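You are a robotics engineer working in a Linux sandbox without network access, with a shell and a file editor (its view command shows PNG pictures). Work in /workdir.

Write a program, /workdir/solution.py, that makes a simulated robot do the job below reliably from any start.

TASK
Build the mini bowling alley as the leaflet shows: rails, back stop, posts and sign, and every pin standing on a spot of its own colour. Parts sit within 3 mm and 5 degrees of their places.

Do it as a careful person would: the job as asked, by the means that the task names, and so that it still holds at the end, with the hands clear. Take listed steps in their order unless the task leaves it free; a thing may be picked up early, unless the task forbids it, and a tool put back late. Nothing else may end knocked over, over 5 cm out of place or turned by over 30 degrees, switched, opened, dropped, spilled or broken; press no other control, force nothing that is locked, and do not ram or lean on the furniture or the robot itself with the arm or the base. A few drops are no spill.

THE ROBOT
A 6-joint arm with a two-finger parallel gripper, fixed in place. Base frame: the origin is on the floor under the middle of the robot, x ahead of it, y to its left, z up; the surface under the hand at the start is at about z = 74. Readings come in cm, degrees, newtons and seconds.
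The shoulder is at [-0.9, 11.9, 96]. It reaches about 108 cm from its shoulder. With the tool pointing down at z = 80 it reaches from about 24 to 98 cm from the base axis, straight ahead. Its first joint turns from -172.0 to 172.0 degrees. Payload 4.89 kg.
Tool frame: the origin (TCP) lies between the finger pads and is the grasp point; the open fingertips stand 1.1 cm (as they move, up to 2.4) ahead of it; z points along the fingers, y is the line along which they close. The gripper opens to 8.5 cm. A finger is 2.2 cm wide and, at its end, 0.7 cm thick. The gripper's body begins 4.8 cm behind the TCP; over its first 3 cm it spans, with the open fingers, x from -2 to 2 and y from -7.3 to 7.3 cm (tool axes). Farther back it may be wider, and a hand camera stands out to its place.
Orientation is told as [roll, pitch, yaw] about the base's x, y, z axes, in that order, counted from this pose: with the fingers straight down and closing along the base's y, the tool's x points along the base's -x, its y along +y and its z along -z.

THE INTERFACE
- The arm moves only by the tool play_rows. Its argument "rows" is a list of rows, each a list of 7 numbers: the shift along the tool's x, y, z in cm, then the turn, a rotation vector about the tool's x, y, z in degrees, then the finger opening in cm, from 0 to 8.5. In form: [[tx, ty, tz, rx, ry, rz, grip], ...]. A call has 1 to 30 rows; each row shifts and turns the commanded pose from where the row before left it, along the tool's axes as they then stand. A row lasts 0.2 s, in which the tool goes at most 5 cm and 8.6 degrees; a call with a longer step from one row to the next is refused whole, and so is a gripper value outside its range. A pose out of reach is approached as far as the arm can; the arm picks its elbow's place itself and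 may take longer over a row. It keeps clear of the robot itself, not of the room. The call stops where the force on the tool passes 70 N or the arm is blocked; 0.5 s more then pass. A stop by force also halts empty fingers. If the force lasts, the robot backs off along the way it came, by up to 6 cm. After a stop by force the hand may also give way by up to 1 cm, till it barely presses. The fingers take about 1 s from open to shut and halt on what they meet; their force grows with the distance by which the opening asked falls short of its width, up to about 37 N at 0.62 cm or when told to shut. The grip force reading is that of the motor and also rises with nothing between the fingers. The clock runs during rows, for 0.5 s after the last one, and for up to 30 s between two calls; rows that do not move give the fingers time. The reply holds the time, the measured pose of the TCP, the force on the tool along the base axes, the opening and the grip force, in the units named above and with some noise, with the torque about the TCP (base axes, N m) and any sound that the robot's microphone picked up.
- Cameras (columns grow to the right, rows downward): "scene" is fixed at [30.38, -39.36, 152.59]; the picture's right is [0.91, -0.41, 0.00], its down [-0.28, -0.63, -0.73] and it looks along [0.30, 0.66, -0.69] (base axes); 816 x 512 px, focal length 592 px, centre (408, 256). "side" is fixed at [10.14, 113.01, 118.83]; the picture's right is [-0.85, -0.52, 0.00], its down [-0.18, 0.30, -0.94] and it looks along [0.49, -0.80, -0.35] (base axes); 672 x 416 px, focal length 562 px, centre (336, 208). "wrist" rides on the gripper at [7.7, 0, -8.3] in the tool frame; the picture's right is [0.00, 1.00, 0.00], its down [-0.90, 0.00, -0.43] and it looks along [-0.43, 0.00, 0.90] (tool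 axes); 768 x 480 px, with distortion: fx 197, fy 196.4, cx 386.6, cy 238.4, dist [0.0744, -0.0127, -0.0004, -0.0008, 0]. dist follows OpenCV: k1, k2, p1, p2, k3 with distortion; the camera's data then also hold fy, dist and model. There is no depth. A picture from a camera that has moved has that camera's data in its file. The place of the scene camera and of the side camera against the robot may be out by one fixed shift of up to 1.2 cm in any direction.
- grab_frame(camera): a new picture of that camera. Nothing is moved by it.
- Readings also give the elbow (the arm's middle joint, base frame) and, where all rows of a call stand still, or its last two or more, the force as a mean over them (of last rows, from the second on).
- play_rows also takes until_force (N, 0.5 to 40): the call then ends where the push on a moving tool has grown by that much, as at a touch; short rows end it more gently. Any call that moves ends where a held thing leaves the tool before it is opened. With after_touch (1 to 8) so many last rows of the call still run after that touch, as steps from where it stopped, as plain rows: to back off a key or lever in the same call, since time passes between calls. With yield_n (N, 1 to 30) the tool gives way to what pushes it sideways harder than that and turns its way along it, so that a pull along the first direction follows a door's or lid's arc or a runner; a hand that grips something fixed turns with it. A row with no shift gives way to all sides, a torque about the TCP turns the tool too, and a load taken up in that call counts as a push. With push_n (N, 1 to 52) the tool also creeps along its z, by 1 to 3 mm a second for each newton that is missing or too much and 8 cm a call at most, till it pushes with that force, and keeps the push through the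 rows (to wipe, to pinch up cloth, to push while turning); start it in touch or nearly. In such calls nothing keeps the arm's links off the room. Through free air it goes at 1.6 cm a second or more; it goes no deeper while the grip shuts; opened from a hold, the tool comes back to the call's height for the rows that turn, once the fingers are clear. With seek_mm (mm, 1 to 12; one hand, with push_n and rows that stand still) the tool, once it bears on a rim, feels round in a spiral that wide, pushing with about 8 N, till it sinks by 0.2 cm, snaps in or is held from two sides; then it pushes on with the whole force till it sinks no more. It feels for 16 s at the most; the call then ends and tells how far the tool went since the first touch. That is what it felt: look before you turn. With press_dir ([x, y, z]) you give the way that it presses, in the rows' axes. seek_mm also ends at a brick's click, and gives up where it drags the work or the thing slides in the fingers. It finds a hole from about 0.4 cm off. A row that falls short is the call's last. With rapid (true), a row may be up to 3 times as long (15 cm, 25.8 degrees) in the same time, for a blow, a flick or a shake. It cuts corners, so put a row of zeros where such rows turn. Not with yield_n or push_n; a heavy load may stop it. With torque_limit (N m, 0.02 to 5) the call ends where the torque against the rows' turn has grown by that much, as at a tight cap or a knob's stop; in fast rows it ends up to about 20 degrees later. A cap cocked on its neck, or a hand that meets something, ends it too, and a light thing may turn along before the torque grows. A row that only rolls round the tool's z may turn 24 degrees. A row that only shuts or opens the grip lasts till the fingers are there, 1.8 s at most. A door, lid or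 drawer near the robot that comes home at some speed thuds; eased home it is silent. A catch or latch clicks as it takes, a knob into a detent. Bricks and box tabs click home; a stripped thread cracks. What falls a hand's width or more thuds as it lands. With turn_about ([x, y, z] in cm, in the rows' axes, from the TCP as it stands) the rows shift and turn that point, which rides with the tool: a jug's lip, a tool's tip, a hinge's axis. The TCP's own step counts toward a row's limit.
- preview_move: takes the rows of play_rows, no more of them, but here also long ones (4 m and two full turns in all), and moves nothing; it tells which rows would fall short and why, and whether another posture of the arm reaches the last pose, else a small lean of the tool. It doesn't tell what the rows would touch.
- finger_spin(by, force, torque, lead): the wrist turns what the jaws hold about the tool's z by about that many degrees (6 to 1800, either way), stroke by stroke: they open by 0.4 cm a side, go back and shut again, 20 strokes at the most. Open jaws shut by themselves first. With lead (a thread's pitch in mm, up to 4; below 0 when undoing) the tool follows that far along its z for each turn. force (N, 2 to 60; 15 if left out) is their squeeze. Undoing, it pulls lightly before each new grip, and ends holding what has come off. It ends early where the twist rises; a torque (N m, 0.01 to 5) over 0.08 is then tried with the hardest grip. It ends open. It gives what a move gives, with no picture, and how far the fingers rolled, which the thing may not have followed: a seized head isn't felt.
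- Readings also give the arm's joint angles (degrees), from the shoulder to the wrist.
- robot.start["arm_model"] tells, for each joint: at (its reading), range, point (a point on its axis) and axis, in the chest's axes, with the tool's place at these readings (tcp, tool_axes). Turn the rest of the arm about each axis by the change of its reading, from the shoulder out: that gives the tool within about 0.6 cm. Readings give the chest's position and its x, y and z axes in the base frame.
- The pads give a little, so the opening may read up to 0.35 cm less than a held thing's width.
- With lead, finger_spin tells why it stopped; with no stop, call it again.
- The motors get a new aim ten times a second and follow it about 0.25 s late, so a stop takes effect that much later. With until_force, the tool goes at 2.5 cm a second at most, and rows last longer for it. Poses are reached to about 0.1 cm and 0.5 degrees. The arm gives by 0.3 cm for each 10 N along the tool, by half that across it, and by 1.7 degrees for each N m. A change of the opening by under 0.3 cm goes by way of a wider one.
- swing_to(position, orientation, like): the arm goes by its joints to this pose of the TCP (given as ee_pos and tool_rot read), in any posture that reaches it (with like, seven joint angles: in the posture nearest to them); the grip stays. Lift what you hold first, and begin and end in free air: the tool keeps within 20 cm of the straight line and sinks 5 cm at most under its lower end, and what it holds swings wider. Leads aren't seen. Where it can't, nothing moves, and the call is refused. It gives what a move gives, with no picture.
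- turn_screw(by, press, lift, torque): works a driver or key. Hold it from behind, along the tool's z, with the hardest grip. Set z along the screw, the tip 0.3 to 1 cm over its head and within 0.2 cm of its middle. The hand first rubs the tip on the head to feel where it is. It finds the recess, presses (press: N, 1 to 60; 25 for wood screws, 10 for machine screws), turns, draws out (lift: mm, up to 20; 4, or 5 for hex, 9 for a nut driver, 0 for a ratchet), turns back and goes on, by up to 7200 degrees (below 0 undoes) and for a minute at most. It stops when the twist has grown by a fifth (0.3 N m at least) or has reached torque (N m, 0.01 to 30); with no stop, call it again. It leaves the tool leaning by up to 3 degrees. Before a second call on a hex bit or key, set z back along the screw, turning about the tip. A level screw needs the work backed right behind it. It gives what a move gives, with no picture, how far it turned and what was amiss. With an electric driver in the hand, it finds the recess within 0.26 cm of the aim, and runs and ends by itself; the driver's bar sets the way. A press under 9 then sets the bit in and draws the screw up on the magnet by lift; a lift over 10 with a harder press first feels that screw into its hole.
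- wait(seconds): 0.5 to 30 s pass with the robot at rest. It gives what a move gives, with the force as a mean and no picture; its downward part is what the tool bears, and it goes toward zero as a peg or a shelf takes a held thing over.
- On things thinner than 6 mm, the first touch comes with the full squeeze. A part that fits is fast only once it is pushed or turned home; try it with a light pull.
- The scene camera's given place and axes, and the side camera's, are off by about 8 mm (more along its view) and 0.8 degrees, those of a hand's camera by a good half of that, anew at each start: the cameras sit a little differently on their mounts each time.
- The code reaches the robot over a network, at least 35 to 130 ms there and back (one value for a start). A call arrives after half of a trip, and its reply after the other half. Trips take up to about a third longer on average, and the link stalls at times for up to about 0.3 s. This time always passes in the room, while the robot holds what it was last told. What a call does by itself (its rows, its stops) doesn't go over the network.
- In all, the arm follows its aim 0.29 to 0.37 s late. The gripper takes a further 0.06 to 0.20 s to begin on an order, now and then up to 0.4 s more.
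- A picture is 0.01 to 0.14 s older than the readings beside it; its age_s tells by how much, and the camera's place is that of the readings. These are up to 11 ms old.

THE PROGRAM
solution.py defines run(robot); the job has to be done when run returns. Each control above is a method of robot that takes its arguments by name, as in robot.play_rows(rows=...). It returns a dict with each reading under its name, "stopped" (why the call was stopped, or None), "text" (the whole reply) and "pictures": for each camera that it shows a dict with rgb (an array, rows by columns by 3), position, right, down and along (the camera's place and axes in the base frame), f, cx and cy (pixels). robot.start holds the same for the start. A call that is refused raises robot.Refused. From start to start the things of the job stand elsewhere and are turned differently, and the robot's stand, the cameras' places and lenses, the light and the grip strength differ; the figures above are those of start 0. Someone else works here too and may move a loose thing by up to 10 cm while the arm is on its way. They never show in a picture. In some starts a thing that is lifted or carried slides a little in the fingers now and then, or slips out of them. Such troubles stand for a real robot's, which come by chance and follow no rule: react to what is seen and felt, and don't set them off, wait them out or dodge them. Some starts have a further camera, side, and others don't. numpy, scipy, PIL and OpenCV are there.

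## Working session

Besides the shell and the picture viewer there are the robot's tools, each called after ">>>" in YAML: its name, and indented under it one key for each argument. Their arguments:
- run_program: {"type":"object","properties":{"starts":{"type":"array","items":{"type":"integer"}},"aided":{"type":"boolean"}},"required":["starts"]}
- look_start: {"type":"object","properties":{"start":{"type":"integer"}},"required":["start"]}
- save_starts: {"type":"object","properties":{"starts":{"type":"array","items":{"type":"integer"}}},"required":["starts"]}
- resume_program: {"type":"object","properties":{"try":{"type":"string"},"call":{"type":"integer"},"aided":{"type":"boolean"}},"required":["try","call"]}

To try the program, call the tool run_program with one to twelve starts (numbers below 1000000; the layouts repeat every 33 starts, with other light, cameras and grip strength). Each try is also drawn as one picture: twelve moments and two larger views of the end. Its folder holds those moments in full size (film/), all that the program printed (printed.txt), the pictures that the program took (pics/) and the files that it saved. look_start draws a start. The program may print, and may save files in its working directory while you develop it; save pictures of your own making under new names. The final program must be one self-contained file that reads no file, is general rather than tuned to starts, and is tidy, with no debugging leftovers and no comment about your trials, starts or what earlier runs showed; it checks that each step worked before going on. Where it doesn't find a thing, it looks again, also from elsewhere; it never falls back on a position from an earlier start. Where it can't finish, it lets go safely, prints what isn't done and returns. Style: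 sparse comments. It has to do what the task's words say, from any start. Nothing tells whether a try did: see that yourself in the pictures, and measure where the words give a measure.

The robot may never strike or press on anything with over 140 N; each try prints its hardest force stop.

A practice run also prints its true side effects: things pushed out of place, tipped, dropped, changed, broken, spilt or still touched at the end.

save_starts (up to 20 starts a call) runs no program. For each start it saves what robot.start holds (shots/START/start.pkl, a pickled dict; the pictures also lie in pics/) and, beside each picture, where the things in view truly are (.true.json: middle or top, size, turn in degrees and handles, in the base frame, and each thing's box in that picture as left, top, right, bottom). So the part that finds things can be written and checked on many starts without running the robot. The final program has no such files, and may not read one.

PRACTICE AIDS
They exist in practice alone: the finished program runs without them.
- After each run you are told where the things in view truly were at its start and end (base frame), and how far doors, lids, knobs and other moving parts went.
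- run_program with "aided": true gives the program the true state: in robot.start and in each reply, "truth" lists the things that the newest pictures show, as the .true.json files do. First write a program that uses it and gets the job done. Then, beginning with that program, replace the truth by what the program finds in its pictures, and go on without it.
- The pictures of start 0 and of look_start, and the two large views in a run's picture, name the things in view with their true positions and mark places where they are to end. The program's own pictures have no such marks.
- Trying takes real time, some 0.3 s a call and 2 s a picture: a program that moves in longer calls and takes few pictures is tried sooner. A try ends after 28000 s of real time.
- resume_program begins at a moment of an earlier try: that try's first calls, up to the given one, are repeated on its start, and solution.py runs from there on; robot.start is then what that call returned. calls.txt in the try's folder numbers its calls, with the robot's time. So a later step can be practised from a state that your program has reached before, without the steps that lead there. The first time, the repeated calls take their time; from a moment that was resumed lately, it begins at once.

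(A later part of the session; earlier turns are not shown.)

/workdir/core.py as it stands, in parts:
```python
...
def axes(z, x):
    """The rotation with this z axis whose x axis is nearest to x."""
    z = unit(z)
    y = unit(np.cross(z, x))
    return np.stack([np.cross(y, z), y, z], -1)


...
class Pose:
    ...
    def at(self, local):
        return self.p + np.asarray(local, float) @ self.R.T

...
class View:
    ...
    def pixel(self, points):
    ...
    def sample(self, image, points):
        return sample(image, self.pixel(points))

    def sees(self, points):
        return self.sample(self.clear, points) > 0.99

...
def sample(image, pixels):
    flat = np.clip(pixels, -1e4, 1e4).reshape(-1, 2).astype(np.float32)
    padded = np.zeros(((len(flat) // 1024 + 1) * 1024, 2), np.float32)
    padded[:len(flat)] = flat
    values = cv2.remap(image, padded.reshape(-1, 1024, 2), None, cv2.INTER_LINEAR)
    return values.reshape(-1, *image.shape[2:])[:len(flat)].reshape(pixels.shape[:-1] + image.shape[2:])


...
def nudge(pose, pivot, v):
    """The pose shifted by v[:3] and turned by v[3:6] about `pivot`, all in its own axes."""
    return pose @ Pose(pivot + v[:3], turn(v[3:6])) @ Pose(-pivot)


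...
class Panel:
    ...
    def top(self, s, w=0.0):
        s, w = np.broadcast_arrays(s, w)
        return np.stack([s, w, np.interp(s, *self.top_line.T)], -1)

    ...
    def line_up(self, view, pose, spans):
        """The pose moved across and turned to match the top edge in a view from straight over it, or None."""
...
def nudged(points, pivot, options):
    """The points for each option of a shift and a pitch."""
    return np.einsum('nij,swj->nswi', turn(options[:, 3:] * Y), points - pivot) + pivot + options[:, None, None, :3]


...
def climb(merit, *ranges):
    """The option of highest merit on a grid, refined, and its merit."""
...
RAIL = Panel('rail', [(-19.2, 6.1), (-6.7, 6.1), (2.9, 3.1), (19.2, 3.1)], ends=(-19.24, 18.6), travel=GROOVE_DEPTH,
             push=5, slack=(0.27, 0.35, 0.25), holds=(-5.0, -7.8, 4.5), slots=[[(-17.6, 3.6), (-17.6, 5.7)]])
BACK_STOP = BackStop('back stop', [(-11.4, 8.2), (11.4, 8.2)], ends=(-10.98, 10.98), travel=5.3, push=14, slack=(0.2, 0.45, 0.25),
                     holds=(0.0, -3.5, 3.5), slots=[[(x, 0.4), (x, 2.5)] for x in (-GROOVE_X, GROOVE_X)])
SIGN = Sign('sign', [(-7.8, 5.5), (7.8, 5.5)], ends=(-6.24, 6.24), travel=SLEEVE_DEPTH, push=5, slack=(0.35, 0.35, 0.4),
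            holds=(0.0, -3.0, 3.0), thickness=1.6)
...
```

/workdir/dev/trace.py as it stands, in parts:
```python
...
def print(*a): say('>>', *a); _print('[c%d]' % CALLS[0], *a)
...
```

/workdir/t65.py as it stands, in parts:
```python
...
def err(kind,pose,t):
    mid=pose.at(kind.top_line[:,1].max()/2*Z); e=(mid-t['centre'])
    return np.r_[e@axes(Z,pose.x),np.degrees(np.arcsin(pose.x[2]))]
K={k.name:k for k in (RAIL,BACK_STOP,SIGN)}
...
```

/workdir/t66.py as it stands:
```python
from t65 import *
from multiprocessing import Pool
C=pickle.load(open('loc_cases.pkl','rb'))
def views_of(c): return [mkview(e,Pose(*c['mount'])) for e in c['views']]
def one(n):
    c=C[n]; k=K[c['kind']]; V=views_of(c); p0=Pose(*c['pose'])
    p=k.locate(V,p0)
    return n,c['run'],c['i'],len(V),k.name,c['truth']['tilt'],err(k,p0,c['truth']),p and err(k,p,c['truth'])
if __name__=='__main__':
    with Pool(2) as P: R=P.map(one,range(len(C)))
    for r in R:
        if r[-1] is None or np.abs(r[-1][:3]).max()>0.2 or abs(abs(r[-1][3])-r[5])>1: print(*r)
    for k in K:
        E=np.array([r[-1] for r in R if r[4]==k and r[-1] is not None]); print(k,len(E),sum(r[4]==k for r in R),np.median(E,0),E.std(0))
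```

```bash
cd /workdir && cat > t69.py <<'EOF'
from t66 import *
# fit the flutes' period and phase
def ph(n):
    c=C[n]; k=K[c['kind']]; V=views_of(c)[-2:]; p0=Pose(*c['pose']); t=c['truth']
    if t['tilt']>0: return
    tp=Pose(p0.p,axes(Z,p0.x)); e=err(k,tp,t); tp=tp@Pose([-e[0],0,-e[2]])
    s=np.arange(-k.half-2,k.half+2,0.05); out=[]
    for v in V:
        f=k.line_up(v,tp,(0.5,)) or tp
        pts=f.at(k.top(s[:,None],np.array([-0.08,0,0.08]))); light=np.sqrt(v.sample(v.rgb[...,0],pts)+8).mean(1)
        out.append((light-uniform_filter1d(light,15))*v.sees(pts).all(1))
    return k.name,s,np.mean(out,0)
if __name__=='__main__':
    idx=[n for n,c in enumerate(C) if len(c['views'])==2]
    with Pool(2) as P: R=[r for r in P.map(ph,idx) if r]
    im=np.full((600,1700,3),255,np.uint8)
    for j,k in enumerate(K):
        s=[r[1] for r in R if r[0]==k][0]; A=np.array([r[2] for r in R if r[0]==k]); m=A.mean(0)
        cv2.polylines(im,[np.c_[850+40*s,100+200*j-40*m].astype(np.int32)],False,(0,0,0))
        cv2.polylines(im,[np.c_[850+40*s,190+200*j-40*A.std(0)].astype(np.int32)],False,(0,0,255))
        for e in K[k].ends: cv2.line(im,(int(850+40*e),200*j),(int(850+40*e),200*j+200),(255,0,0))
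        peaks=[s[i]+0.025*(m[i+1]-m[i-1])/(2*m[i]-m[i+1]-m[i-1]) for i in range(1,len(m)-1) if m[i]>m[i-1] and m[i]>m[i+1] and m[i]>0.4]
        print(k,len(A),np.array(peaks),np.diff(peaks))
    cv2.imwrite('v/a.png',im)
EOF
python t69.py
```

```text
rail 115 [-18.55 -17.99 -16.44 -15.65 -14.86 -14.1  -13.36 -12.62 -11.83 -11.04 -10.3   -9.54  -8.77  -7.97  -7.19  -6.47  -5.76  -4.96  -4.24  -3.53  -2.8   -2.08  -1.28  -0.57   0.15   0.91   1.61   2.4    3.09   3.87   4.6
   5.36   6.15   6.95   7.71   8.45   9.21  10.    10.78  11.52  12.27  13.05  13.84  14.62  15.38  16.12  16.9   17.67  18.4 ] [0.56 1.55 0.79 0.79 0.76 0.75 0.74 0.79 0.8  0.74 0.76 0.78 0.79 0.78 0.72 0.71 0.8  0.71 0.71 0.73 0.71 0.8  0.71 0.72 0.76 0.71 0.79 0.69 0.77 0.74 0.76 0.79 0.8  0.76 0.75 0.76 0.79 0.77 0.74 0.75 0.77 0.79 0.79
 0.76 0.75 0.78 0.77 0.72]
back stop 50 [-10.67  -9.96  -9.07  -8.34  -7.59  -6.87  -6.14  -5.27  -4.52  -3.77  -3.05  -2.31  -1.53  -0.68   0.06   0.76   1.52   2.3    3.13   3.87   4.6    5.36   6.2    6.97   7.69   8.41   9.17  10.04  10.78] [0.71 0.89 0.74 0.75 0.72 0.73 0.86 0.75 0.75 0.72 0.74 0.78 0.84 0.74 0.71 0.76 0.77 0.84 0.73 0.73 0.76 0.84 0.77 0.72 0.72 0.76 0.87 0.75]
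sign 31 [-7.42 -6.73 -6.33 -5.62 -4.88 -4.13 -3.38 -2.62 -1.87 -1.12 -0.36  0.39  1.14  1.89  2.65  3.4   4.15  4.9   5.65  6.33  6.77  7.46] [0.69 0.4  0.71 0.74 0.76 0.75 0.76 0.75 0.75 0.76 0.74 0.75 0.75 0.76 0.75 0.75 0.75 0.75 0.67 0.45 0.68]
```

View /workdir/v/a.png

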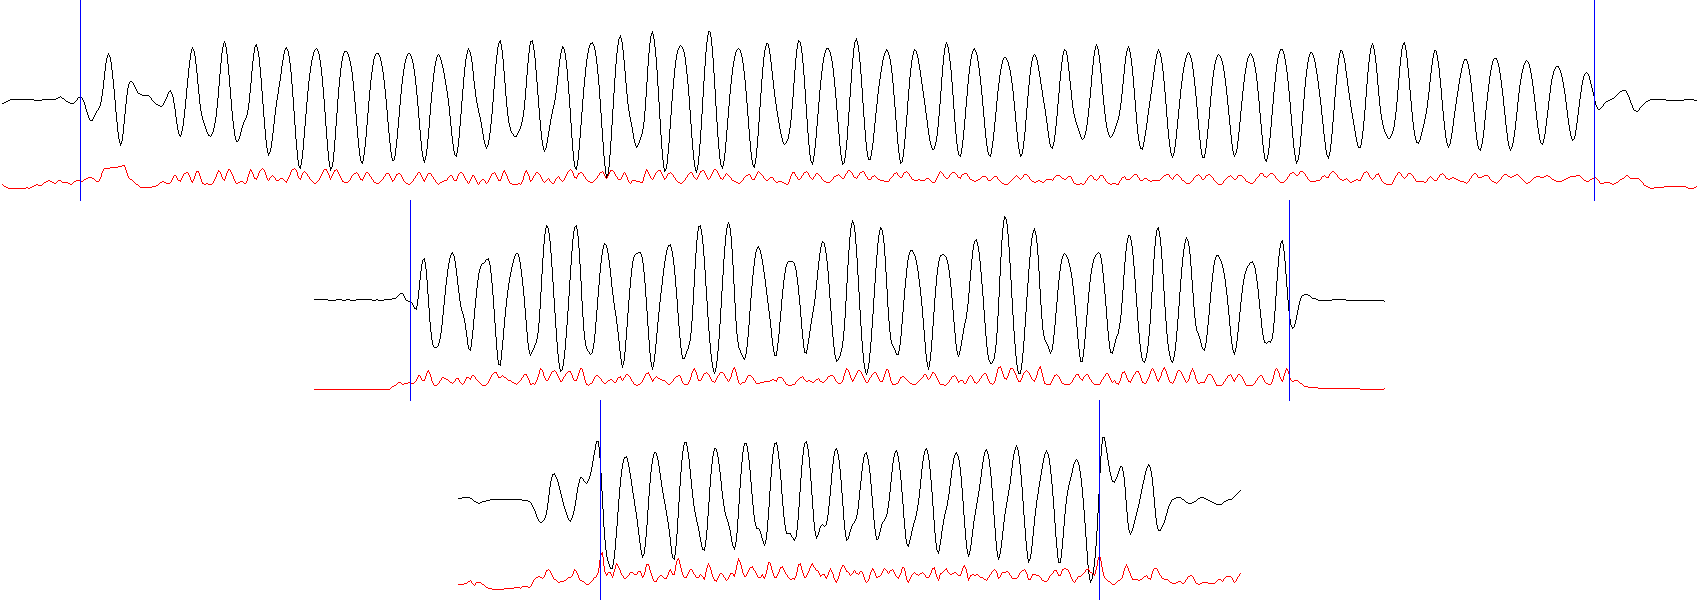

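```bash
cd /workdir && cat > t70.py <<'EOF'
from t66 import *
CRESTS={RAIL:np.interp(np.arange(47),[0,13,26,46],[-16.42,-6.48,3.1,18.42]),BACK_STOP:np.linspace(-10.72,10.72,29),SIGN:np.linspace(-5.64,5.64,16)}
def locate(self, views, pose, dbg=False):
    pose, pivot = Pose(pose.p, axes(Z, pose.x)), self.top(0.0)
    frames = [self.line_up(view, pose, (0.5,)) or pose for view in views]
    c=CRESTS[self]; crests=np.r_[c[0]-self.FLUTE,c,c[-1]+self.FLUTE]
    s=np.interp(np.arange(-0.5,len(crests),0.5),np.arange(-1,len(crests)+1),np.r_[crests[0]-self.FLUTE,crests,crests[-1]+self.FLUTE])
    points=self.top(s[:,None],np.array([-0.08,0,0.08]))
    lights=[np.sqrt(v.rgb[...,0]+8) for v in views]
    def light(options):
        P=nudged(points,pivot,options)
        px=[v.pixel(f.at(P)) for v,f in zip(views,frames)]
        L=np.array([sample(l,p).mean(-1) for l,p in zip(lights,px)]); seen=np.array([sample(v.clear,p[:,1::2,1])>0.99 for v,p in zip(views,px)])
        return (L[...,1::2]-L[...,:-1:2])*seen,(L[...,1::2]-L[...,2::2])*seen,seen
    def match(options):
        a,b,seen=light(options)
        return (a+b)[...,1:-1].mean((0,2))/2-(options[:,3]/30)**2
    found=[]
    for h in (-1.1,0,1.1):
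        v,best=climb(match,np.arange(-0.33,0.34,0.13),[0],h+np.arange(-0.56,0.57,0.14),np.arange(-6,6.1,8/self.half))
        opts=v+np.outer(np.arange(-4,5)*self.FLUTE,[1,0,0,0])
        a,b,seen=light(opts); q=np.minimum(a,b); 
        q=np.clip(q/(CAP*best),0,1)
        ends=(q[...,[1,-2]]-q[...,[0,-1]]).mean((0,2))
        share=q[...,1:-1].sum((0,2))/np.maximum(seen[...,1:-1].sum((0,2)),1)
        found+=[(e+SH*sh-PR*np.hypot(o[0]/2,o[2]),e,sh,best,o) for e,sh,o in zip(ends,share,opts)]
    found.sort(key=lambda f:-f[0])
    if dbg:
        for f in found[:4]: print(np.array(f[:4]),f[4])
    v0=found[0][4]
    v,best=climb(match,*[x+d*np.array([-1,0,1]) for x,d in zip(v0,(0.05,0,0.08,3/self.half))])
    return nudge(frames[-1],pivot,np.r_[v[:3],v[3]*Y]),np.r_[found[0][:4],found[0][0]-found[1][0]]
CAP,SH,PR=0.35,3,0.08
def one(a):
    n,pert=a; c=C[n]; k=K[c['kind']]; V=views_of(c)[-3:]; p0=Pose(*c['pose'])
    if pert:
        r=np.random.default_rng(n); p0=Pose(p0.p,axes(Z,p0.x)); e=err(k,p0,c['truth']); p0=p0@Pose([-e[0]+r.uniform(-2,2),0,-e[2]+r.uniform(-1.2,1.2)])
    t=time.time(); p,info=locate(k,V,p0)
    return n,c['run'],c['i'],len(V),k.name,c['truth']['tilt'],err(k,p0,c['truth']),err(k,p,c['truth']),info,time.time()-t
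def late(c): return c['run'].startswith('024') and c['kind']=='rail' and c['i']>100
if __name__=='__main__':
  for pert in (0,1):
    with Pool(2) as P: R=P.map(one,[(n,pert) for n,c in enumerate(C) if not late(c)])
    for r in R:
        if np.abs(r[7][:3]).max()>0.25 or abs(abs(r[7][3])-r[5])>1 or r[8][4]<0.2: print(*r[:-1])
    for k in K:
        E=np.array([r[7] for r in R if r[4]==k]); I=np.array([r[8] for r in R if r[4]==k]); print(k,len(E),np.median(E,0),E.std(0),'info min',I.min(0),'p10',np.percentile(I,10,axis=0),'t %.1f'%np.mean([r[-1] for r in R if r[4]==k]))
EOF
time python t70.py
```

```text
4 016_start12 46 2 back stop 0 [-0.4  -0.07 -0.4   0.  ] [ 0.01 -0.07 -0.02 -0.01] [3.66 0.75 0.98 3.03 0.  ]
5 016_start12 47 3 back stop 0 [-0.4  -0.06 -0.4   0.  ] [ 0.02 -0.06 -0.02 -0.03] [3.76 0.83 0.99 2.91 0.  ]
8 016_start12 67 2 sign 4 [-0.14  0.    0.35  0.  ] [ 0.03  0.   -0.12  4.42] [3.96 1.   1.   2.48 0.03]
10 016_start12 73 3 sign 0 [-0.03 -0.02  0.11 -0.29] [-0.02 -0.01 -0.02  1.09] [3.61 0.8  0.94 1.97 0.46]
15 016_start8 30 2 rail 0 [-0.02 -0.16 -0.35  0.  ] [ 0.02 -0.16  0.06 -0.1 ] [3.97 1.   1.   3.15 0.  ]
20 016_start8 45 2 back stop 0 [-0.39 -0.12 -0.4   0.  ] [ 0.05 -0.12  0.04 -0.  ] [3.64 0.74 0.98 3.36 0.  ]
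21 016_start8 46 3 back stop 0 [-0.39 -0.1  -0.4   0.  ] [ 0.04 -0.1   0.04  0.02] [3.75 0.82 0.99 3.21 0.  ]
22 016_start8 51 2 back stop 0 [-0.14  0.    0.24  0.76] [-0.04 -0.01  0.01  0.14] [3.35 0.47 0.97 2.69 0.14]
23 016_start8 52 3 back stop 0 [-0.14 -0.01  0.24  0.76] [-0.04 -0.02  0.    0.02] [3.51 0.61 0.97 2.66 0.16]
24 016_start8 56 2 back stop 0 [-0.11 -0.11 -0.02  0.1 ] [ 0.06 -0.11  0.06  0.01] [3.35 0.46 0.97 3.15 0.13]
28 016_start8 73 3 sign 0 [0.31 0.   0.05 0.  ] [-0.    0.    0.02  1.23] [3.84 0.89 0.99 2.21 0.68]
29 016_start8 78 2 sign 0 [-0.02  0.    0.17 -0.08] [-0.01 -0.01 -0.01  1.13] [3.73 0.75 1.   2.32 0.69]
30 016_start8 79 3 sign 0 [-0.02  0.02  0.17 -0.08] [-0.01  0.01 -0.01  1.07] [3.84 0.87 1.   2.15 0.75]
43 016_start9 66 2 back stop 0 [ 0.01 -0.05  0.4   0.  ] [ 0.03 -0.05 -0.04 -0.04] [3.53 0.61 0.98 3.1  0.  ]
44 016_start9 67 3 back stop 0 [ 0.01 -0.07  0.4   0.  ] [ 0.04 -0.07 -0.05 -0.04] [3.68 0.75 0.99 3.11 0.01]
55 016_start9 109 2 sign 11 [-0.02 -0.52 -0.55  0.  ] [ 0.07 -0.52 -0.15  5.08] [3.75 0.78 1.   2.73 0.12]
56 016_start9 114 2 sign 0 [ 0.07 -0.03 -0.17  0.24] [ 0.04 -0.02 -0.05  1.35] [3.66 0.69 0.99 2.35 0.49]
62 017_start25 47 2 back stop 0 [ 0.01 -0.07  0.4   0.  ] [ 0.02 -0.07 -0.03  0.24] [3.53 0.62 0.98 3.17 0.01]
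64 017_start25 66 2 sign 0 [ 0.02  0.02 -0.85  0.  ] [0.05 0.02 0.03 1.32] [3.68 0.75 1.   2.85 0.54]
66 017_start25 72 2 sign 0 [-0.03 -0.03 -1.02  0.  ] [ 0.09 -0.03 -0.03  1.19] [3.67 0.75 1.   2.44 0.61]
71 017_start4 47 2 back stop 0 [-0.42 -0.08 -0.4   0.  ] [ 0.01 -0.08  0.03  0.1 ] [3.6  0.69 0.98 3.25 0.01]
73 017_start4 66 2 sign 0 [ 1.1  -0.08  0.05  0.  ] [-0.04 -0.08 -0.03  1.03] [3.88 0.93 1.   2.7  0.88]
79 017_start8 45 2 back stop 0 [ 0.02 -0.09  0.4   0.  ] [ 0.03 -0.09  0.03  0.14] [3.61 0.69 0.98 3.05 0.01]
83 017_start8 70 2 sign 0 [ 0.07  0.01  0.2  -0.11] [0.04 0.   0.02 1.23] [3.74 0.75 1.   1.99 0.61]
88 017_start9 47 2 back stop 0 [ 0.02 -0.05  0.4   0.  ] [ 0.04 -0.05 -0.05  0.08] [3.47 0.55 0.98 3.28 0.01]
89 017_start9 48 3 back stop 0 [ 0.02 -0.07  0.4   0.  ] [ 0.04 -0.07 -0.04  0.16] [3.64 0.71 0.99 3.27 0.  ]
91 017_start9 67 2 sign 11 [-0.01 -0.52 -0.55  0.  ] [ 0.04 -0.52 -0.18  4.68] [3.72 0.75 1.   2.63 0.  ]
92 017_start9 72 2 sign 0 [ 0.05  0.03  0.06 -0.03] [-0.01  0.03 -0.06  1.44] [3.74 0.75 1.   2.53 0.34]
93 021_start15 31 2 rail 0 [ 0.   -0.07  0.45  0.  ] [ 0.04 -0.07  0.04 -0.03] [3.46 0.55 0.98 3.03 0.  ]
97 021_start15 46 2 back stop 0 [ 0.   -0.07  0.4   0.  ] [ 0.05 -0.07  0.01  0.07] [3.57 0.66 0.98 3.33 0.  ]
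101 021_start2 30 2 rail 0 [ 0.02 -0.13 -0.35  0.  ] [ 0.07 -0.13  0.05 -0.09] [3.91 0.94 1.   2.39 0.01]
104 021_start2 42 2 rail 0 [-0.02 -0.08  0.34 -0.39] [-0.   -0.09  0.   -0.  ] [3.55 0.62 0.98 1.93 0.02]
105 021_start2 44 2 back stop 0 [-0.39 -0.05 -0.4   0.  ] [-0.   -0.05 -0.02 -0.  ] [3.66 0.75 0.98 2.56 0.  ]
107 021_start31 31 2 rail 0 [ 0.   -0.13 -0.35  0.  ] [ 0.   -0.13  0.09 -0.06] [3.96 1.   1.   2.98 0.  ]
111 021_start31 45 2 back stop 0 [ 0.41 -0.05 -0.4   0.  ] [ 0.05 -0.05  0.06 -0.01] [3.6  0.69 0.98 3.11 0.  ]
112 021_start31 50 2 back stop 0 [ 0.06 -0.05  0.11 -0.05] [ 0.05 -0.05  0.01 -0.04] [3.28 0.4  0.96 2.67 0.11]
120 022_start17 47 2 back stop 0 [ 0.01 -0.06  0.4   0.  ] [ 0.78 -0.06 -0.02  0.11] [3.42 0.52 0.98 2.77 0.01]
128 022_start20 47 2 back stop 0 [ 0.4  -0.09 -0.4   0.  ] [ 0.05 -0.09 -0.01  0.17] [3.52 0.61 0.98 3.12 0.  ]
137 022_start24 45 2 back stop 0 [-0.   -0.05  0.4   0.  ] [ 0.   -0.05 -0.07  0.08] [3.56 0.65 0.98 3.16 0.  ]
140 022_start24 69 2 sign 0 [ 0.14  0.02 -0.03  0.03] [ 0.05  0.01 -0.08  1.15] [3.9  0.9  1.   2.23 0.84]
146 022_start25 47 2 back stop 0 [ 0.01 -0.08 -0.4   0.  ] [ 0.03 -0.08 -0.05  0.08] [3.51 0.59 0.98 3.25 0.  ]
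147 022_start25 48 3 back stop 0 [ 0.01 -0.06 -0.4   0.  ] [ 0.04 -0.06 -0.04  0.17] [3.62 0.69 0.99 3.19 0.01]
148 022_start25 53 2 back stop 0 [-0.05 -0.07  0.04  0.02] [ 0.05 -0.06 -0.06 -0.09] [3.33 0.45 0.96 2.99 0.16]
149 022_start25 67 2 sign 0 [ 0.01  0.02 -0.85  0.  ] [0.02 0.02 0.04 0.44] [3.81 0.88 1.   2.59 0.13]
150 022_start25 68 3 sign 0 [ 0.01  0.01 -0.85  0.  ] [ 0.06  0.01 -0.03  1.23] [3.77 0.83 1.   2.7  0.  ]
151 022_start25 69 3 sign 0 [ 0.01  0.   -0.85  0.  ] [ 0.04  0.   -0.07  1.46] [3.94 1.   1.   2.47 0.  ]
152 022_start25 74 2 sign 0 [-0.07 -0.01  0.14  0.09] [-0.03 -0.01 -0.05  1.28] [3.73 0.75 1.   2.13 0.61]
157 024_start10 47 2 back stop 0 [ 0.01 -0.09 -0.4   0.  ] [ 0.05 -0.09 -0.03  0.06] [3.68 0.76 0.98 3.37 0.  ]
159 024_start10 66 2 sign 0 [ 0.32 -0.04  0.05  0.  ] [ 0.03 -0.04 -0.04  1.03] [3.94 0.96 1.   2.75 0.89]
160 024_start10 71 2 sign 0 [ 0.07 -0.01  0.02  0.09] [ 0.08  0.   -0.06  1.28] [3.75 0.75 1.   2.38 0.83]
174 024_start10 130 2 sign 0 [-0.03 -0.    0.    0.03] [-0.   -0.   -0.08  1.54] [3.74 0.75 1.   2.45 0.63]
202 024_start2 30 2 rail 0 [ 0.02 -0.1  -0.35  0.  ] [ 0.02 -0.1   0.09  0.06] [3.77 0.83 0.99 2.5  0.  ]
206 024_start2 46 2 back stop 0 [-0.39 -0.08 -0.4   0.  ] [ 0.04 -0.08  0.02  0.08] [3.66 0.75 0.98 2.86 0.  ]
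219 024_start2 123 2 back stop 0 [ 0.05 -0.12  0.02  0.26] [ 0.04 -0.12 -0.01 -0.14] [3.32 0.42 0.97 2.4  0.16]
245 024_start35 45 2 back stop 0 [-0.02 -0.11  0.4   0.  ] [-0.01 -0.11 -0.07 -0.1 ] [3.4  0.51 0.98 3.   0.  ]
267 024_start5 36 2 rail 0 [ 0.01 -0.1   0.3   0.28] [-0.05 -0.1   0.03 -0.03] [3.56 0.63 0.99 2.74 0.11]
269 024_start5 44 2 rail 0 [ 0.15 -0.06  0.09  0.01] [ 0.05 -0.06  0.03 -0.11] [3.3  0.37 0.98 2.81 0.13]
270 024_start5 46 2 back stop 0 [-0.42 -0.11 -0.4   0.  ] [ 0.03 -0.11  0.01  0.04] [3.66 0.75 0.98 3.12 0.  ]
272 026_start14 31 2 rail 0 [ 0.02 -0.11 -0.35  0.  ] [ 0.02 -0.11 -0.04 -0.19] [3.78 0.83 0.99 2.16 0.07]
274 026_start14 70 2 back stop 0 [ 0.03 -0.08 -0.4   0.  ] [ 0.05 -0.08 -0.    0.14] [3.56 0.65 0.98 2.7  0.  ]
275 026_start14 71 3 back stop 0 [ 0.03 -0.06 -0.4   0.  ] [ 0.05 -0.06 -0.01  0.14] [3.71 0.78 0.99 2.65 0.01]
276 026_start18 31 2 rail 0 [-0.38 -0.12  0.45  0.  ] [ 0.03 -0.12  0.01 -0.03] [3.43 0.52 0.98 2.88 0.  ]
278 026_start18 66 2 back stop 0 [ 0.03 -0.04  0.4   0.  ] [ 0.02 -0.04 -0.01 -0.03] [3.41 0.51 0.98 3.03 0.01]
285 027_start19 100 2 back stop 0 [ 0.07 -0.01 -0.13 -0.33] [ 0.03 -0.08  0.01 -0.07] [3.47 0.54 0.98 2.89 0.11]
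290 027_start21 90 2 rail 0 [-3.1  -0.14  0.75 -3.39] [ 0.01 -0.13 -0.01 -0.01] [3.37 0.59 0.97 1.5  0.08]
291 027_start21 91 3 rail 0 [-3.1  -0.13  0.75 -3.39] [ 0.01 -0.11 -0.01 -0.05] [3.54 0.72 0.99 1.37 0.02]
292 027_start21 92 3 rail 0 [-3.1  -0.13  0.75 -3.39] [ 0.01 -0.12 -0.02  0.01] [3.43 0.62 0.99 1.69 0.06]
293 027_start21 93 3 rail 0 [-3.1  -0.14  0.75 -3.39] [ 0.02 -0.13 -0.02 -0.04] [3.35 0.56 0.98 1.28 0.01]
294 027_start21 94 3 rail 0 [-3.1  -0.15  0.75 -3.39] [ 0.02 -0.14 -0.01 -0.05] [3.18 0.42 0.97 1.45 0.09]
rail 114 [ 0.02 -0.11  0.01 -0.03] [0.03 0.03 0.03 0.07] info min [3.18 0.31 0.97 1.28 0.  ] p10 [3.46 0.53 0.98 2.22 0.08] t 1.0
back stop 64 [ 0.04 -0.08 -0.01  0.03] [0.1  0.03 0.03 0.08] info min [3.28 0.4  0.96 2.4  0.  ] p10 [3.38 0.49 0.97 2.69 0.  ] t 0.4
sign 43 [ 0.02  0.   -0.03  0.96] [0.04 0.11 0.06 1.3 ] info min [3.52 0.59 0.94 1.97 0.  ] p10 [3.69 0.75 0.99 2.2  0.12] t 0.2
0 016_start12 31 2 rail 0 [ 0.55 -0.08 -0.55  0.  ] [ 0.02 -0.08  0.03 -0.  ] [3.95 1.   1.   2.91 0.  ]
2 016_start12 38 2 rail 0 [-0.95 -0.11 -0.48  0.  ] [ 0.03 -0.11  0.03 -0.03] [3.94 1.   1.   2.27 0.  ]
3 016_start12 44 2 rail 0 [-1.66 -0.14 -0.63  0.  ] [ 0.04 -0.12  0.02  0.03] [3.5  0.62 0.99 2.22 0.  ]
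5 016_start12 47 3 back stop 0 [ 1.22 -0.06  0.74  0.  ] [ 0.02 -0.07 -0.02 -0.01] [3.72 0.83 0.99 2.88 0.  ]
6 016_start12 52 2 back stop 0 [ 0.15 -0.09 -0.38  0.  ] [ 0.09 -0.1   0.01  0.06] [3.62 0.7  0.98 3.14 0.  ]
9 016_start12 72 2 sign 0 [ 1.48 -0.05 -0.51  0.  ] [-0.03 -0.04 -0.01  1.29] [3.51 0.63 0.99 2.28 0.04]
13 016_start25 66 2 rail 0 [ 1.46 -0.1   0.85  0.  ] [ 0.03 -0.09  0.01 -0.11] [3.85 0.95 1.   2.53 0.07]
14 016_start25 71 2 rail 0 [ 1.32 -0.12 -0.33  0.  ] [-0.02 -0.12 -0.01 -0.06] [3.45 0.54 0.99 2.64 0.08]
15 016_start8 30 2 rail 0 [ 0.77 -0.16  0.76  0.  ] [ 0.02 -0.15  0.05 -0.06] [3.93 1.   1.   2.99 0.  ]
18 016_start8 42 2 rail 0 [-0.4  -0.08  0.52  0.  ] [-0.01 -0.08  0.04 -0.06] [3.55 0.62 0.99 2.63 0.02]
22 016_start8 51 2 back stop 0 [-0.53  0.01 -0.72  0.  ] [-0.04 -0.01  0.01  0.13] [3.31 0.47 0.97 2.64 0.01]
23 016_start8 52 3 back stop 0 [0.78 0.01 0.34 0.  ] [-0.04 -0.02  0.    0.11] [3.5  0.61 0.97 2.63 0.01]
24 016_start8 56 2 back stop 0 [-0.68 -0.11 -0.23  0.  ] [ 0.05 -0.11  0.05  0.  ] [3.26 0.41 0.96 3.06 0.  ]
25 016_start8 57 3 back stop 0 [-1.36 -0.11 -1.2   0.  ] [ 0.04 -0.11  0.04 -0.03] [3.28 0.5  0.97 2.76 0.19]
26 016_start8 71 2 sign 0 [-0.03  0.02 -0.64  0.  ] [-0.03  0.02 -0.03  1.03] [3.95 1.   1.   2.26 0.  ]
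27 016_start8 72 3 sign 0 [ 0.79  0.01 -0.45  0.  ] [-0.02  0.   -0.03  0.62] [3.79 0.87 0.99 2.34 0.1 ]
28 016_start8 73 3 sign 0 [1.41 0.   0.92 0.  ] [0.01 0.   0.03 1.82] [3.42 0.63 0.96 2.09 0.27]
37 016_start9 50 2 rail 0 [ 0.82 -0.06  0.39  0.  ] [-0.04 -0.05  0.    0.03] [3.67 0.75 0.99 2.99 0.01]
38 016_start9 54 2 rail 0 [-0.06 -0.08 -0.6   0.  ] [-0.02 -0.08  0.01 -0.  ] [3.56 0.64 0.99 2.96 0.02]
40 016_start9 59 2 rail 0 [ 0.92 -0.07  0.46  0.  ] [ 0.06 -0.06  0.02 -0.08] [3.66 0.74 0.99 3.01 0.02]
41 016_start9 63 2 rail 0 [ 1.82 -0.06  0.64  0.  ] [-0.06 -0.07 -0.01 -0.02] [3.58 0.71 0.99 2.59 0.01]
44 016_start9 67 3 back stop 0 [-1.51 -0.07 -0.58  0.  ] [ 0.04 -0.07 -0.05  0.02] [3.63 0.74 0.99 2.93 0.  ]
47 016_start9 77 2 back stop 0 [ 0.97 -0.07  0.61  0.  ] [ 0.   -0.06 -0.03 -0.  ] [3.47 0.61 0.97 3.25 0.03]
48 016_start9 78 3 back stop 0 [-0.45 -0.05  0.23  0.  ] [ 0.01 -0.04 -0.02  0.05] [3.65 0.73 0.98 3.18 0.03]
49 016_start9 82 2 back stop 0 [-0.55 -0.    0.22  0.  ] [ 0.02 -0.03 -0.02  0.06] [3.42 0.54 0.97 3.23 0.07]
51 016_start9 87 2 back stop 0 [ 1.77 -0.08 -0.46  0.  ] [-0.   -0.09 -0.01  0.04] [3.44 0.59 0.97 3.14 0.  ]
53 016_start9 92 2 back stop 0 [-1.96 -0.06  0.53  0.  ] [-0.02 -0.07 -0.04  0.04] [3.28 0.47 0.97 2.8  0.  ]
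55 016_start9 109 2 sign 11 [ 1.33 -0.52  0.89  0.  ] [ 0.06 -0.52 -0.16  5.05] [3.4  0.5  1.   2.46 0.13]
56 016_start9 114 2 sign 0 [ 0.9  -0.04 -1.16  0.  ] [ 0.03 -0.03 -0.05  1.06] [3.65 0.75 1.   2.65 0.59]
59 017_start25 38 2 rail 0 [ 0.35 -0.08  0.78  0.  ] [ 0.02 -0.09 -0.   -0.  ] [3.71 0.8  0.99 2.66 0.  ]
61 017_start25 45 2 rail 0 [-0.5  -0.17  0.65  0.  ] [-0.03 -0.16  0.   -0.01] [3.51 0.59 0.99 2.79 0.05]
62 017_start25 47 2 back stop 0 [ 0.44 -0.07  0.59  0.  ] [ 0.02 -0.07 -0.02  0.08] [3.52 0.62 0.98 3.13 0.02]
66 017_start25 72 2 sign 0 [ 1.69 -0.02  0.46  0.  ] [ 0.07 -0.02 -0.    1.31] [3.67 0.75 1.   2.36 0.  ]
68 017_start4 37 2 rail 0 [-0.06 -0.09  0.84  0.  ] [-0.04 -0.09  0.03 -0.02] [3.6  0.7  0.99 3.19 0.07]
70 017_start4 45 2 rail 0 [-0.48 -0.1   0.54  0.  ] [-0.04 -0.11  0.02 -0.07] [3.45 0.53 0.99 2.79 0.  ]
73 017_start4 66 2 sign 0 [-0.03 -0.08 -0.47  0.  ] [-0.03 -0.08 -0.04  1.03] [3.94 0.98 1.   2.78 0.  ]
81 017_start8 64 2 sign 0 [-0.26  0.02 -0.69  0.  ] [-0.03  0.02  0.02  0.97] [3.94 1.   1.   2.28 0.  ]
82 017_start8 65 3 sign 0 [ 1.99 -0.01  0.85  0.  ] [-0.04 -0.02  0.01  0.35] [3.4  0.59 0.97 2.05 0.1 ]
83 017_start8 70 2 sign 0 [-0.73  0.01 -1.09  0.  ] [0.04 0.   0.02 1.19] [3.66 0.75 1.   2.   0.61]
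86 017_start9 39 2 rail 0 [ 0.46 -0.09 -0.78  0.  ] [ 0.02 -0.09 -0.02 -0.04] [3.93 0.99 1.   2.99 0.  ]
87 017_start9 45 2 rail 0 [ 0.28 -0.05  0.68  0.  ] [ 0.   -0.05 -0.03 -0.02] [3.58 0.67 0.99 3.19 0.  ]
88 017_start9 47 2 back stop 0 [-1.18 -0.05  0.49  0.  ] [ 0.04 -0.05 -0.05  0.08] [3.43 0.54 0.98 3.09 0.01]
89 017_start9 48 3 back stop 0 [ 0.3  -0.07  0.65  0.  ] [ 0.04 -0.07 -0.04  0.1 ] [3.61 0.7  0.99 3.29 0.  ]
90 017_start9 53 2 back stop 0 [-0.51 -0.12  0.44  0.  ] [ 0.07 -0.14 -0.05 -0.  ] [3.6  0.7  0.98 3.09 0.  ]
91 017_start9 67 2 sign 11 [-0.87 -0.52  0.98  0.  ] [ 0.05 -0.53 -0.19  4.56] [3.9  1.   1.   2.49 0.88]
92 017_start9 72 2 sign 0 [ 0.4   0.03 -1.02  0.  ] [-0.01  0.03 -0.05  1.45] [3.67 0.75 1.   2.7  0.63]
94 021_start15 36 2 rail 0 [-1.04 -0.1   0.69  0.  ] [-0.05 -0.07  0.03 -0.05] [3.52 0.63 0.99 2.6  0.  ]
96 021_start15 44 2 rail 0 [ 0.92 -0.1   0.56  0.  ] [ 0.05 -0.09 -0.01  0.05] [3.12 0.25 0.98 2.45 0.  ]
98 021_start15 51 2 back stop 0 [ 1.77 -0.06  0.84  0.  ] [ 0.   -0.09  0.04  0.07] [3.58 0.73 0.98 3.13 0.03]
101 021_start2 30 2 rail 0 [ 1.77 -0.13 -0.34  0.  ] [ 0.07 -0.12  0.05 -0.09] [3.87 0.95 1.   2.07 0.02]
103 021_start2 37 2 rail 0 [-0.75 -0.1  -0.66  0.  ] [ 0.01 -0.09 -0.03 -0.01] [3.84 0.91 1.   2.06 0.01]
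104 021_start2 42 2 rail 0 [ 1.35 -0.07  0.46  0.  ] [-0.01 -0.09  0.   -0.  ] [3.55 0.66 0.99 1.64 0.  ]
108 021_start31 36 2 rail 0 [ 1.42 -0.07  0.32  0.  ] [-0.02 -0.07  0.03 -0.02] [3.38 0.52 0.98 1.92 0.01]
109 021_start31 38 2 rail 0 [ 0.17 -0.1   0.82  0.  ] [ 0.04 -0.1   0.04 -0.1 ] [3.9  0.96 1.   2.36 0.  ]
112 021_start31 50 2 back stop 0 [-1.53 -0.05  0.83  0.  ] [ 0.05 -0.05  0.02 -0.04] [3.2  0.4  0.96 2.55 0.  ]
117 022_start17 39 2 rail 0 [ 1.5  -0.08 -0.82  0.  ] [ 0.02 -0.08 -0.05  0.43] [3.65 0.83 0.97 2.19 0.01]
119 022_start17 45 2 rail 0 [ 1.82 -0.08  0.56  0.  ] [-0.01 -0.09  0.03  0.01] [3.49 0.61 0.99 2.18 0.01]
120 022_start17 47 2 back stop 0 [ 1.41 -0.06 -1.06  0.  ] [ 0.78 -0.05 -0.03  0.18] [3.39 0.53 0.98 2.66 0.08]
121 022_start17 52 2 back stop 0 [ 0.53 -0.1  -0.49  0.  ] [ 0.1  -0.09  0.03 -0.07] [3.59 0.7  0.98 2.96 0.02]
122 022_start17 66 2 sign 0 [ 1.3   0.06 -0.78  0.  ] [ 0.04  0.06 -0.02 -1.54] [3.67 0.75 1.   2.18 0.  ]
123 022_start17 71 2 sign 0 [ 0.73  0.03 -1.07  0.  ] [-0.02  0.02  0.   -1.12] [3.91 1.   1.   2.73 1.16]
124 022_start20 31 2 rail 0 [ 1.14 -0.11  0.69  0.  ] [-0.   -0.11  0.04 -0.07] [3.93 1.   1.   2.9  0.  ]
127 022_start20 45 2 rail 0 [-1.75 -0.12 -0.7   0.  ] [ 0.04 -0.1  -0.01 -0.02] [3.47 0.6  0.99 2.18 0.03]
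129 022_start20 52 2 back stop 0 [-0.46 -0.08 -0.64  0.  ] [ 0.04 -0.09 -0.01 -0.11] [3.63 0.74 0.98 2.66 0.01]
130 022_start20 66 2 sign 0 [-0.19 -0.01 -1.01  0.  ] [ 0.01 -0.   -0.03 -1.02] [3.67 0.75 1.   2.51 0.66]
131 022_start20 93 2 sign 0 [0.59 0.06 0.24 0.  ] [ 0.05  0.06 -0.04 -0.79] [3.8  0.83 1.   2.37 0.09]
132 022_start20 98 2 sign 0 [-1.43  0.06  0.73  0.  ] [-0.02  0.06 -0.07 -0.57] [3.86 0.96 0.99 2.45 0.  ]
135 022_start24 38 2 rail 0 [ 0.19 -0.06 -0.53  0.  ] [ 0.02 -0.06 -0.02 -0.02] [3.96 1.   1.   2.89 0.  ]
137 022_start24 45 2 back stop 0 [ 1.43 -0.05 -0.54  0.  ] [ 0.   -0.05 -0.07  0.01] [3.51 0.63 0.98 3.04 0.01]
138 022_start24 50 2 back stop 0 [ 0.29 -0.11  0.69  0.  ] [ 0.05 -0.09 -0.04  0.04] [3.58 0.7  0.98 3.1  0.  ]
140 022_start24 69 2 sign 0 [0.67 0.03 0.29 0.  ] [ 0.05  0.01 -0.07  1.25] [3.79 0.83 1.   2.32 0.01]
145 022_start25 45 2 rail 0 [ 0.4  -0.13 -0.56  0.  ] [ 0.05 -0.13 -0.04  0.08] [3.52 0.6  0.99 3.   0.  ]
146 022_start25 47 2 back stop 0 [ 1.2  -0.08 -0.29  0.  ] [ 0.03 -0.08 -0.05  0.08] [3.48 0.58 0.98 3.09 0.15]
147 022_start25 48 3 back stop 0 [ 1.96 -0.06  0.68  0.  ] [ 0.03 -0.07 -0.05  0.07] [3.56 0.7  0.99 2.93 0.01]
148 022_start25 53 2 back stop 0 [ 0.55 -0.08  0.12  0.  ] [ 0.05 -0.06 -0.06 -0.02] [3.38 0.5  0.97 2.95 0.15]
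149 022_start25 67 2 sign 0 [-1.67  0.02 -0.57  0.  ] [ 0.07  0.01 -0.01  1.43] [3.67 0.75 1.   2.74 0.  ]
151 022_start25 69 3 sign 0 [-0.03  0.   -0.34  0.  ] [ 0.05  0.   -0.05  1.7 ] [3.98 1.   1.   2.51 0.04]
152 022_start25 74 2 sign 0 [-1.13 -0.01 -0.57  0.  ] [-0.03 -0.02 -0.06  1.21] [3.69 0.75 1.   2.19 0.  ]
154 024_start10 37 2 rail 0 [ 0.34 -0.12  0.38  0.  ] [-0.01 -0.12 -0.    0.01] [3.6  0.67 0.99 2.73 0.  ]
155 024_start10 39 2 rail 0 [-0.75 -0.1   0.79  0.  ] [-0.02 -0.1  -0.04 -0.11] [3.93 1.   1.   2.93 0.01]
158 024_start10 52 2 back stop 0 [ 1.88 -0.    0.67  0.  ] [ 0.01 -0.04 -0.03  0.01] [3.61 0.75 0.98 3.   0.01]
159 024_start10 66 2 sign 0 [ 1.24 -0.04  0.18  0.  ] [ 0.03 -0.04 -0.06  1.03] [3.8  0.85 1.   2.61 0.1 ]
160 024_start10 71 2 sign 0 [ 0.22 -0.02  0.22  0.  ] [ 0.07  0.   -0.07  1.33] [3.94 0.97 1.   2.33 0.02]
174 024_start10 130 2 sign 0 [ 1.68 -0.    0.8   0.  ] [-0.01  0.   -0.06  1.52] [3.65 0.75 1.   2.34 0.  ]
203 024_start2 36 2 rail 0 [ 1.12 -0.1  -0.37  0.  ] [ 0.05 -0.1   0.01 -0.05] [3.5  0.63 0.98 2.11 0.  ]
204 024_start2 38 2 rail 0 [ 0.15 -0.13  0.75  0.  ] [ 0.   -0.13 -0.02 -0.09] [3.77 0.85 0.99 2.12 0.03]
205 024_start2 44 2 rail 0 [ 1.63 -0.09 -0.65  0.  ] [ 0.08 -0.08  0.03  0.06] [3.44 0.56 0.99 1.79 0.  ]
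208 024_start2 71 2 sign 0 [ 1.82 -0.07  0.44  0.  ] [ 0.01 -0.08 -0.03  0.56] [3.69 0.82 0.99 2.31 0.14]
219 024_start2 123 2 back stop 0 [ 0.75 -0.12 -0.5   0.  ] [ 0.05 -0.12 -0.   -0.1 ] [3.27 0.42 0.97 2.36 0.  ]
220 024_start2 125 2 sign 0 [ 1.56 -0.09 -0.77  0.  ] [ 0.02 -0.1  -0.07  0.62] [3.84 0.93 1.   2.28 0.19]
241 024_start35 30 2 rail 0 [-1.12 -0.09 -0.35  0.  ] [ 0.05 -0.09 -0.01 -0.08] [3.92 0.98 1.   2.33 0.  ]
245 024_start35 45 2 back stop 0 [-0.37 -0.11 -0.08  0.  ] [-0.01 -0.11 -0.07 -0.07] [3.44 0.52 0.98 3.01 0.06]
246 024_start35 50 2 back stop 0 [-0.99 -0.05 -0.44  0.  ] [ 0.09 -0.05 -0.02  0.09] [3.48 0.61 0.97 2.9  0.01]
247 024_start35 71 2 sign 0 [ 1.03 -0.08  0.58  0.  ] [-0.01 -0.07 -0.09  0.03] [3.59 0.75 0.97 2.77 0.04]
248 024_start35 72 3 sign 0 [ 0.61 -0.06  0.55  0.  ] [-0.01 -0.06 -0.09 -0.13] [3.58 0.73 0.97 2.7  0.15]
267 024_start5 36 2 rail 0 [ 0.31 -0.1  -0.27  0.  ] [-0.05 -0.1   0.02 -0.1 ] [3.47 0.55 0.98 2.77 0.04]
269 024_start5 44 2 rail 0 [-0.76 -0.07 -0.13  0.  ] [ 0.05 -0.06  0.03 -0.13] [3.24 0.35 0.98 2.61 0.  ]
271 024_start5 51 2 back stop 0 [1.13 0.   0.83 0.  ] [ 0.03 -0.    0.02  0.17] [3.62 0.75 0.98 2.85 0.03]
272 026_start14 31 2 rail 0 [-0.26 -0.11 -0.35  0.  ] [ 0.02 -0.11 -0.04 -0.22] [3.78 0.82 0.99 2.15 0.05]
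273 026_start14 61 2 rail 0 [-1.23 -0.13  0.75  0.  ] [ 0.03 -0.13 -0.02 -0.18] [3.92 1.   1.   1.7  0.  ]
274 026_start14 70 2 back stop 0 [ 1.9  -0.08 -0.65  0.  ] [ 0.05 -0.08 -0.01  0.21] [3.52 0.67 0.98 2.56 0.02]
275 026_start14 71 3 back stop 0 [ 1.7  -0.06  0.72  0.  ] [ 0.05 -0.07 -0.01  0.1 ] [3.67 0.8  0.99 2.52 0.  ]
277 026_start18 61 2 rail 1 [ 0.05 -0.09 -0.62  0.  ] [ 0.03 -0.09  0.03 -0.04] [3.51 0.61 0.98 2.97 0.01]
278 026_start18 66 2 back stop 0 [ 0.8  -0.04 -0.89  0.  ] [ 0.02 -0.04 -0.01 -0.04] [3.36 0.51 0.98 2.99 0.01]
279 027_start19 31 2 rail 0 [-1.8  -0.11  0.85  0.  ] [ 0.   -0.11  0.04 -0.05] [3.9  1.   1.   2.38 0.  ]
280 027_start19 58 2 rail 0 [ 1.99 -0.14  0.55  0.  ] [-0.01 -0.13  0.02 -0.  ] [3.91 1.   1.   1.93 0.06]
282 027_start19 66 2 rail 0 [ 0.5  -0.05 -0.78  0.  ] [-0.01 -0.1   0.03 -0.12] [3.93 1.   1.   2.44 0.07]
283 027_start19 93 2 rail 0 [ 0.98 -0.06 -0.43  0.  ] [-0.01 -0.11  0.03 -0.14] [3.95 1.   1.   2.43 0.06]
285 027_start19 100 2 back stop 0 [-1.83  0.06 -0.62  0.  ] [ 0.03 -0.08  0.01 -0.06] [3.36 0.51 0.98 2.69 0.  ]
286 027_start19 128 2 back stop 0 [-0.29 -0.04  0.65  0.  ] [ 0.07 -0.08  0.04  0.08] [3.55 0.67 0.98 3.13 0.  ]
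287 027_start21 30 2 rail 0 [ 1.41 -0.13  0.51  0.  ] [-0.03 -0.13 -0.01 -0.16] [3.9  0.98 1.   2.18 0.01]
288 027_start21 31 3 rail 0 [ 0.93 -0.13 -0.33  0.  ] [-0.02 -0.13 -0.02 -0.17] [3.88 0.94 1.   2.33 0.16]
290 027_start21 90 2 rail 0 [-0.43 -0.18 -0.72  0.  ] [ 0.01 -0.12 -0.01 -0.04] [3.4  0.54 0.97 2.21 0.03]
292 027_start21 92 3 rail 0 [ 0.93 -0.17  0.5   0.  ] [ 0.01 -0.12 -0.02  0.01] [3.53 0.63 0.99 2.28 0.01]
293 027_start21 93 3 rail 0 [ 0.77 -0.18  0.82  0.  ] [ 0.02 -0.13 -0.02 -0.04] [3.52 0.66 0.98 2.01 0.08]
297 027_start21 143 2 rail 0 [-1.7  -0.1  -0.54  0.  ] [-0.02 -0.14  0.   -0.12] [3.91 1.   1.   2.15 0.  ]
298 027_start22 31 2 rail 0 [ 0.07 -0.12  0.3   0.  ] [ 0.02 -0.12  0.03 -0.02] [3.98 1.   1.   2.67 0.04]
299 027_start22 36 2 rail 0 [ 0.85 -0.07 -0.28  0.  ] [-0.02 -0.08 -0.01 -0.05] [3.41 0.5  0.98 2.23 0.05]
301 027_start22 65 2 rail 0 [-0.4  -0.1  -0.72  0.  ] [ 0.03 -0.12  0.01 -0.07] [3.93 1.   1.   2.44 0.  ]
302 027_start22 71 2 rail 0 [ 1.04 -0.06  0.49  0.  ] [-0.03 -0.08  0.02 -0.09] [3.59 0.68 0.99 2.38 0.03]
rail 114 [ 0.01 -0.11  0.01 -0.05] [0.03 0.03 0.03 0.08] info min [3.12 0.25 0.97 1.64 0.  ] p10 [3.41 0.52 0.98 1.99 0.  ] t 1.3
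back stop 64 [ 0.04 -0.08 -0.01  0.04] [0.1  0.03 0.03 0.08] info min [3.2  0.4  0.96 2.36 0.  ] p10 [3.36 0.5  0.97 2.63 0.  ] t 0.6
sign 43 [ 0.01  0.   -0.03  0.93] [0.03 0.12 0.06 1.32] info min [3.29 0.49 0.96 1.91 0.  ] p10 [3.43 0.63 0.97 2.11 0.  ] t 0.2
real	3m6.484s
user	5m11.203s
sys	0m32.265s
```

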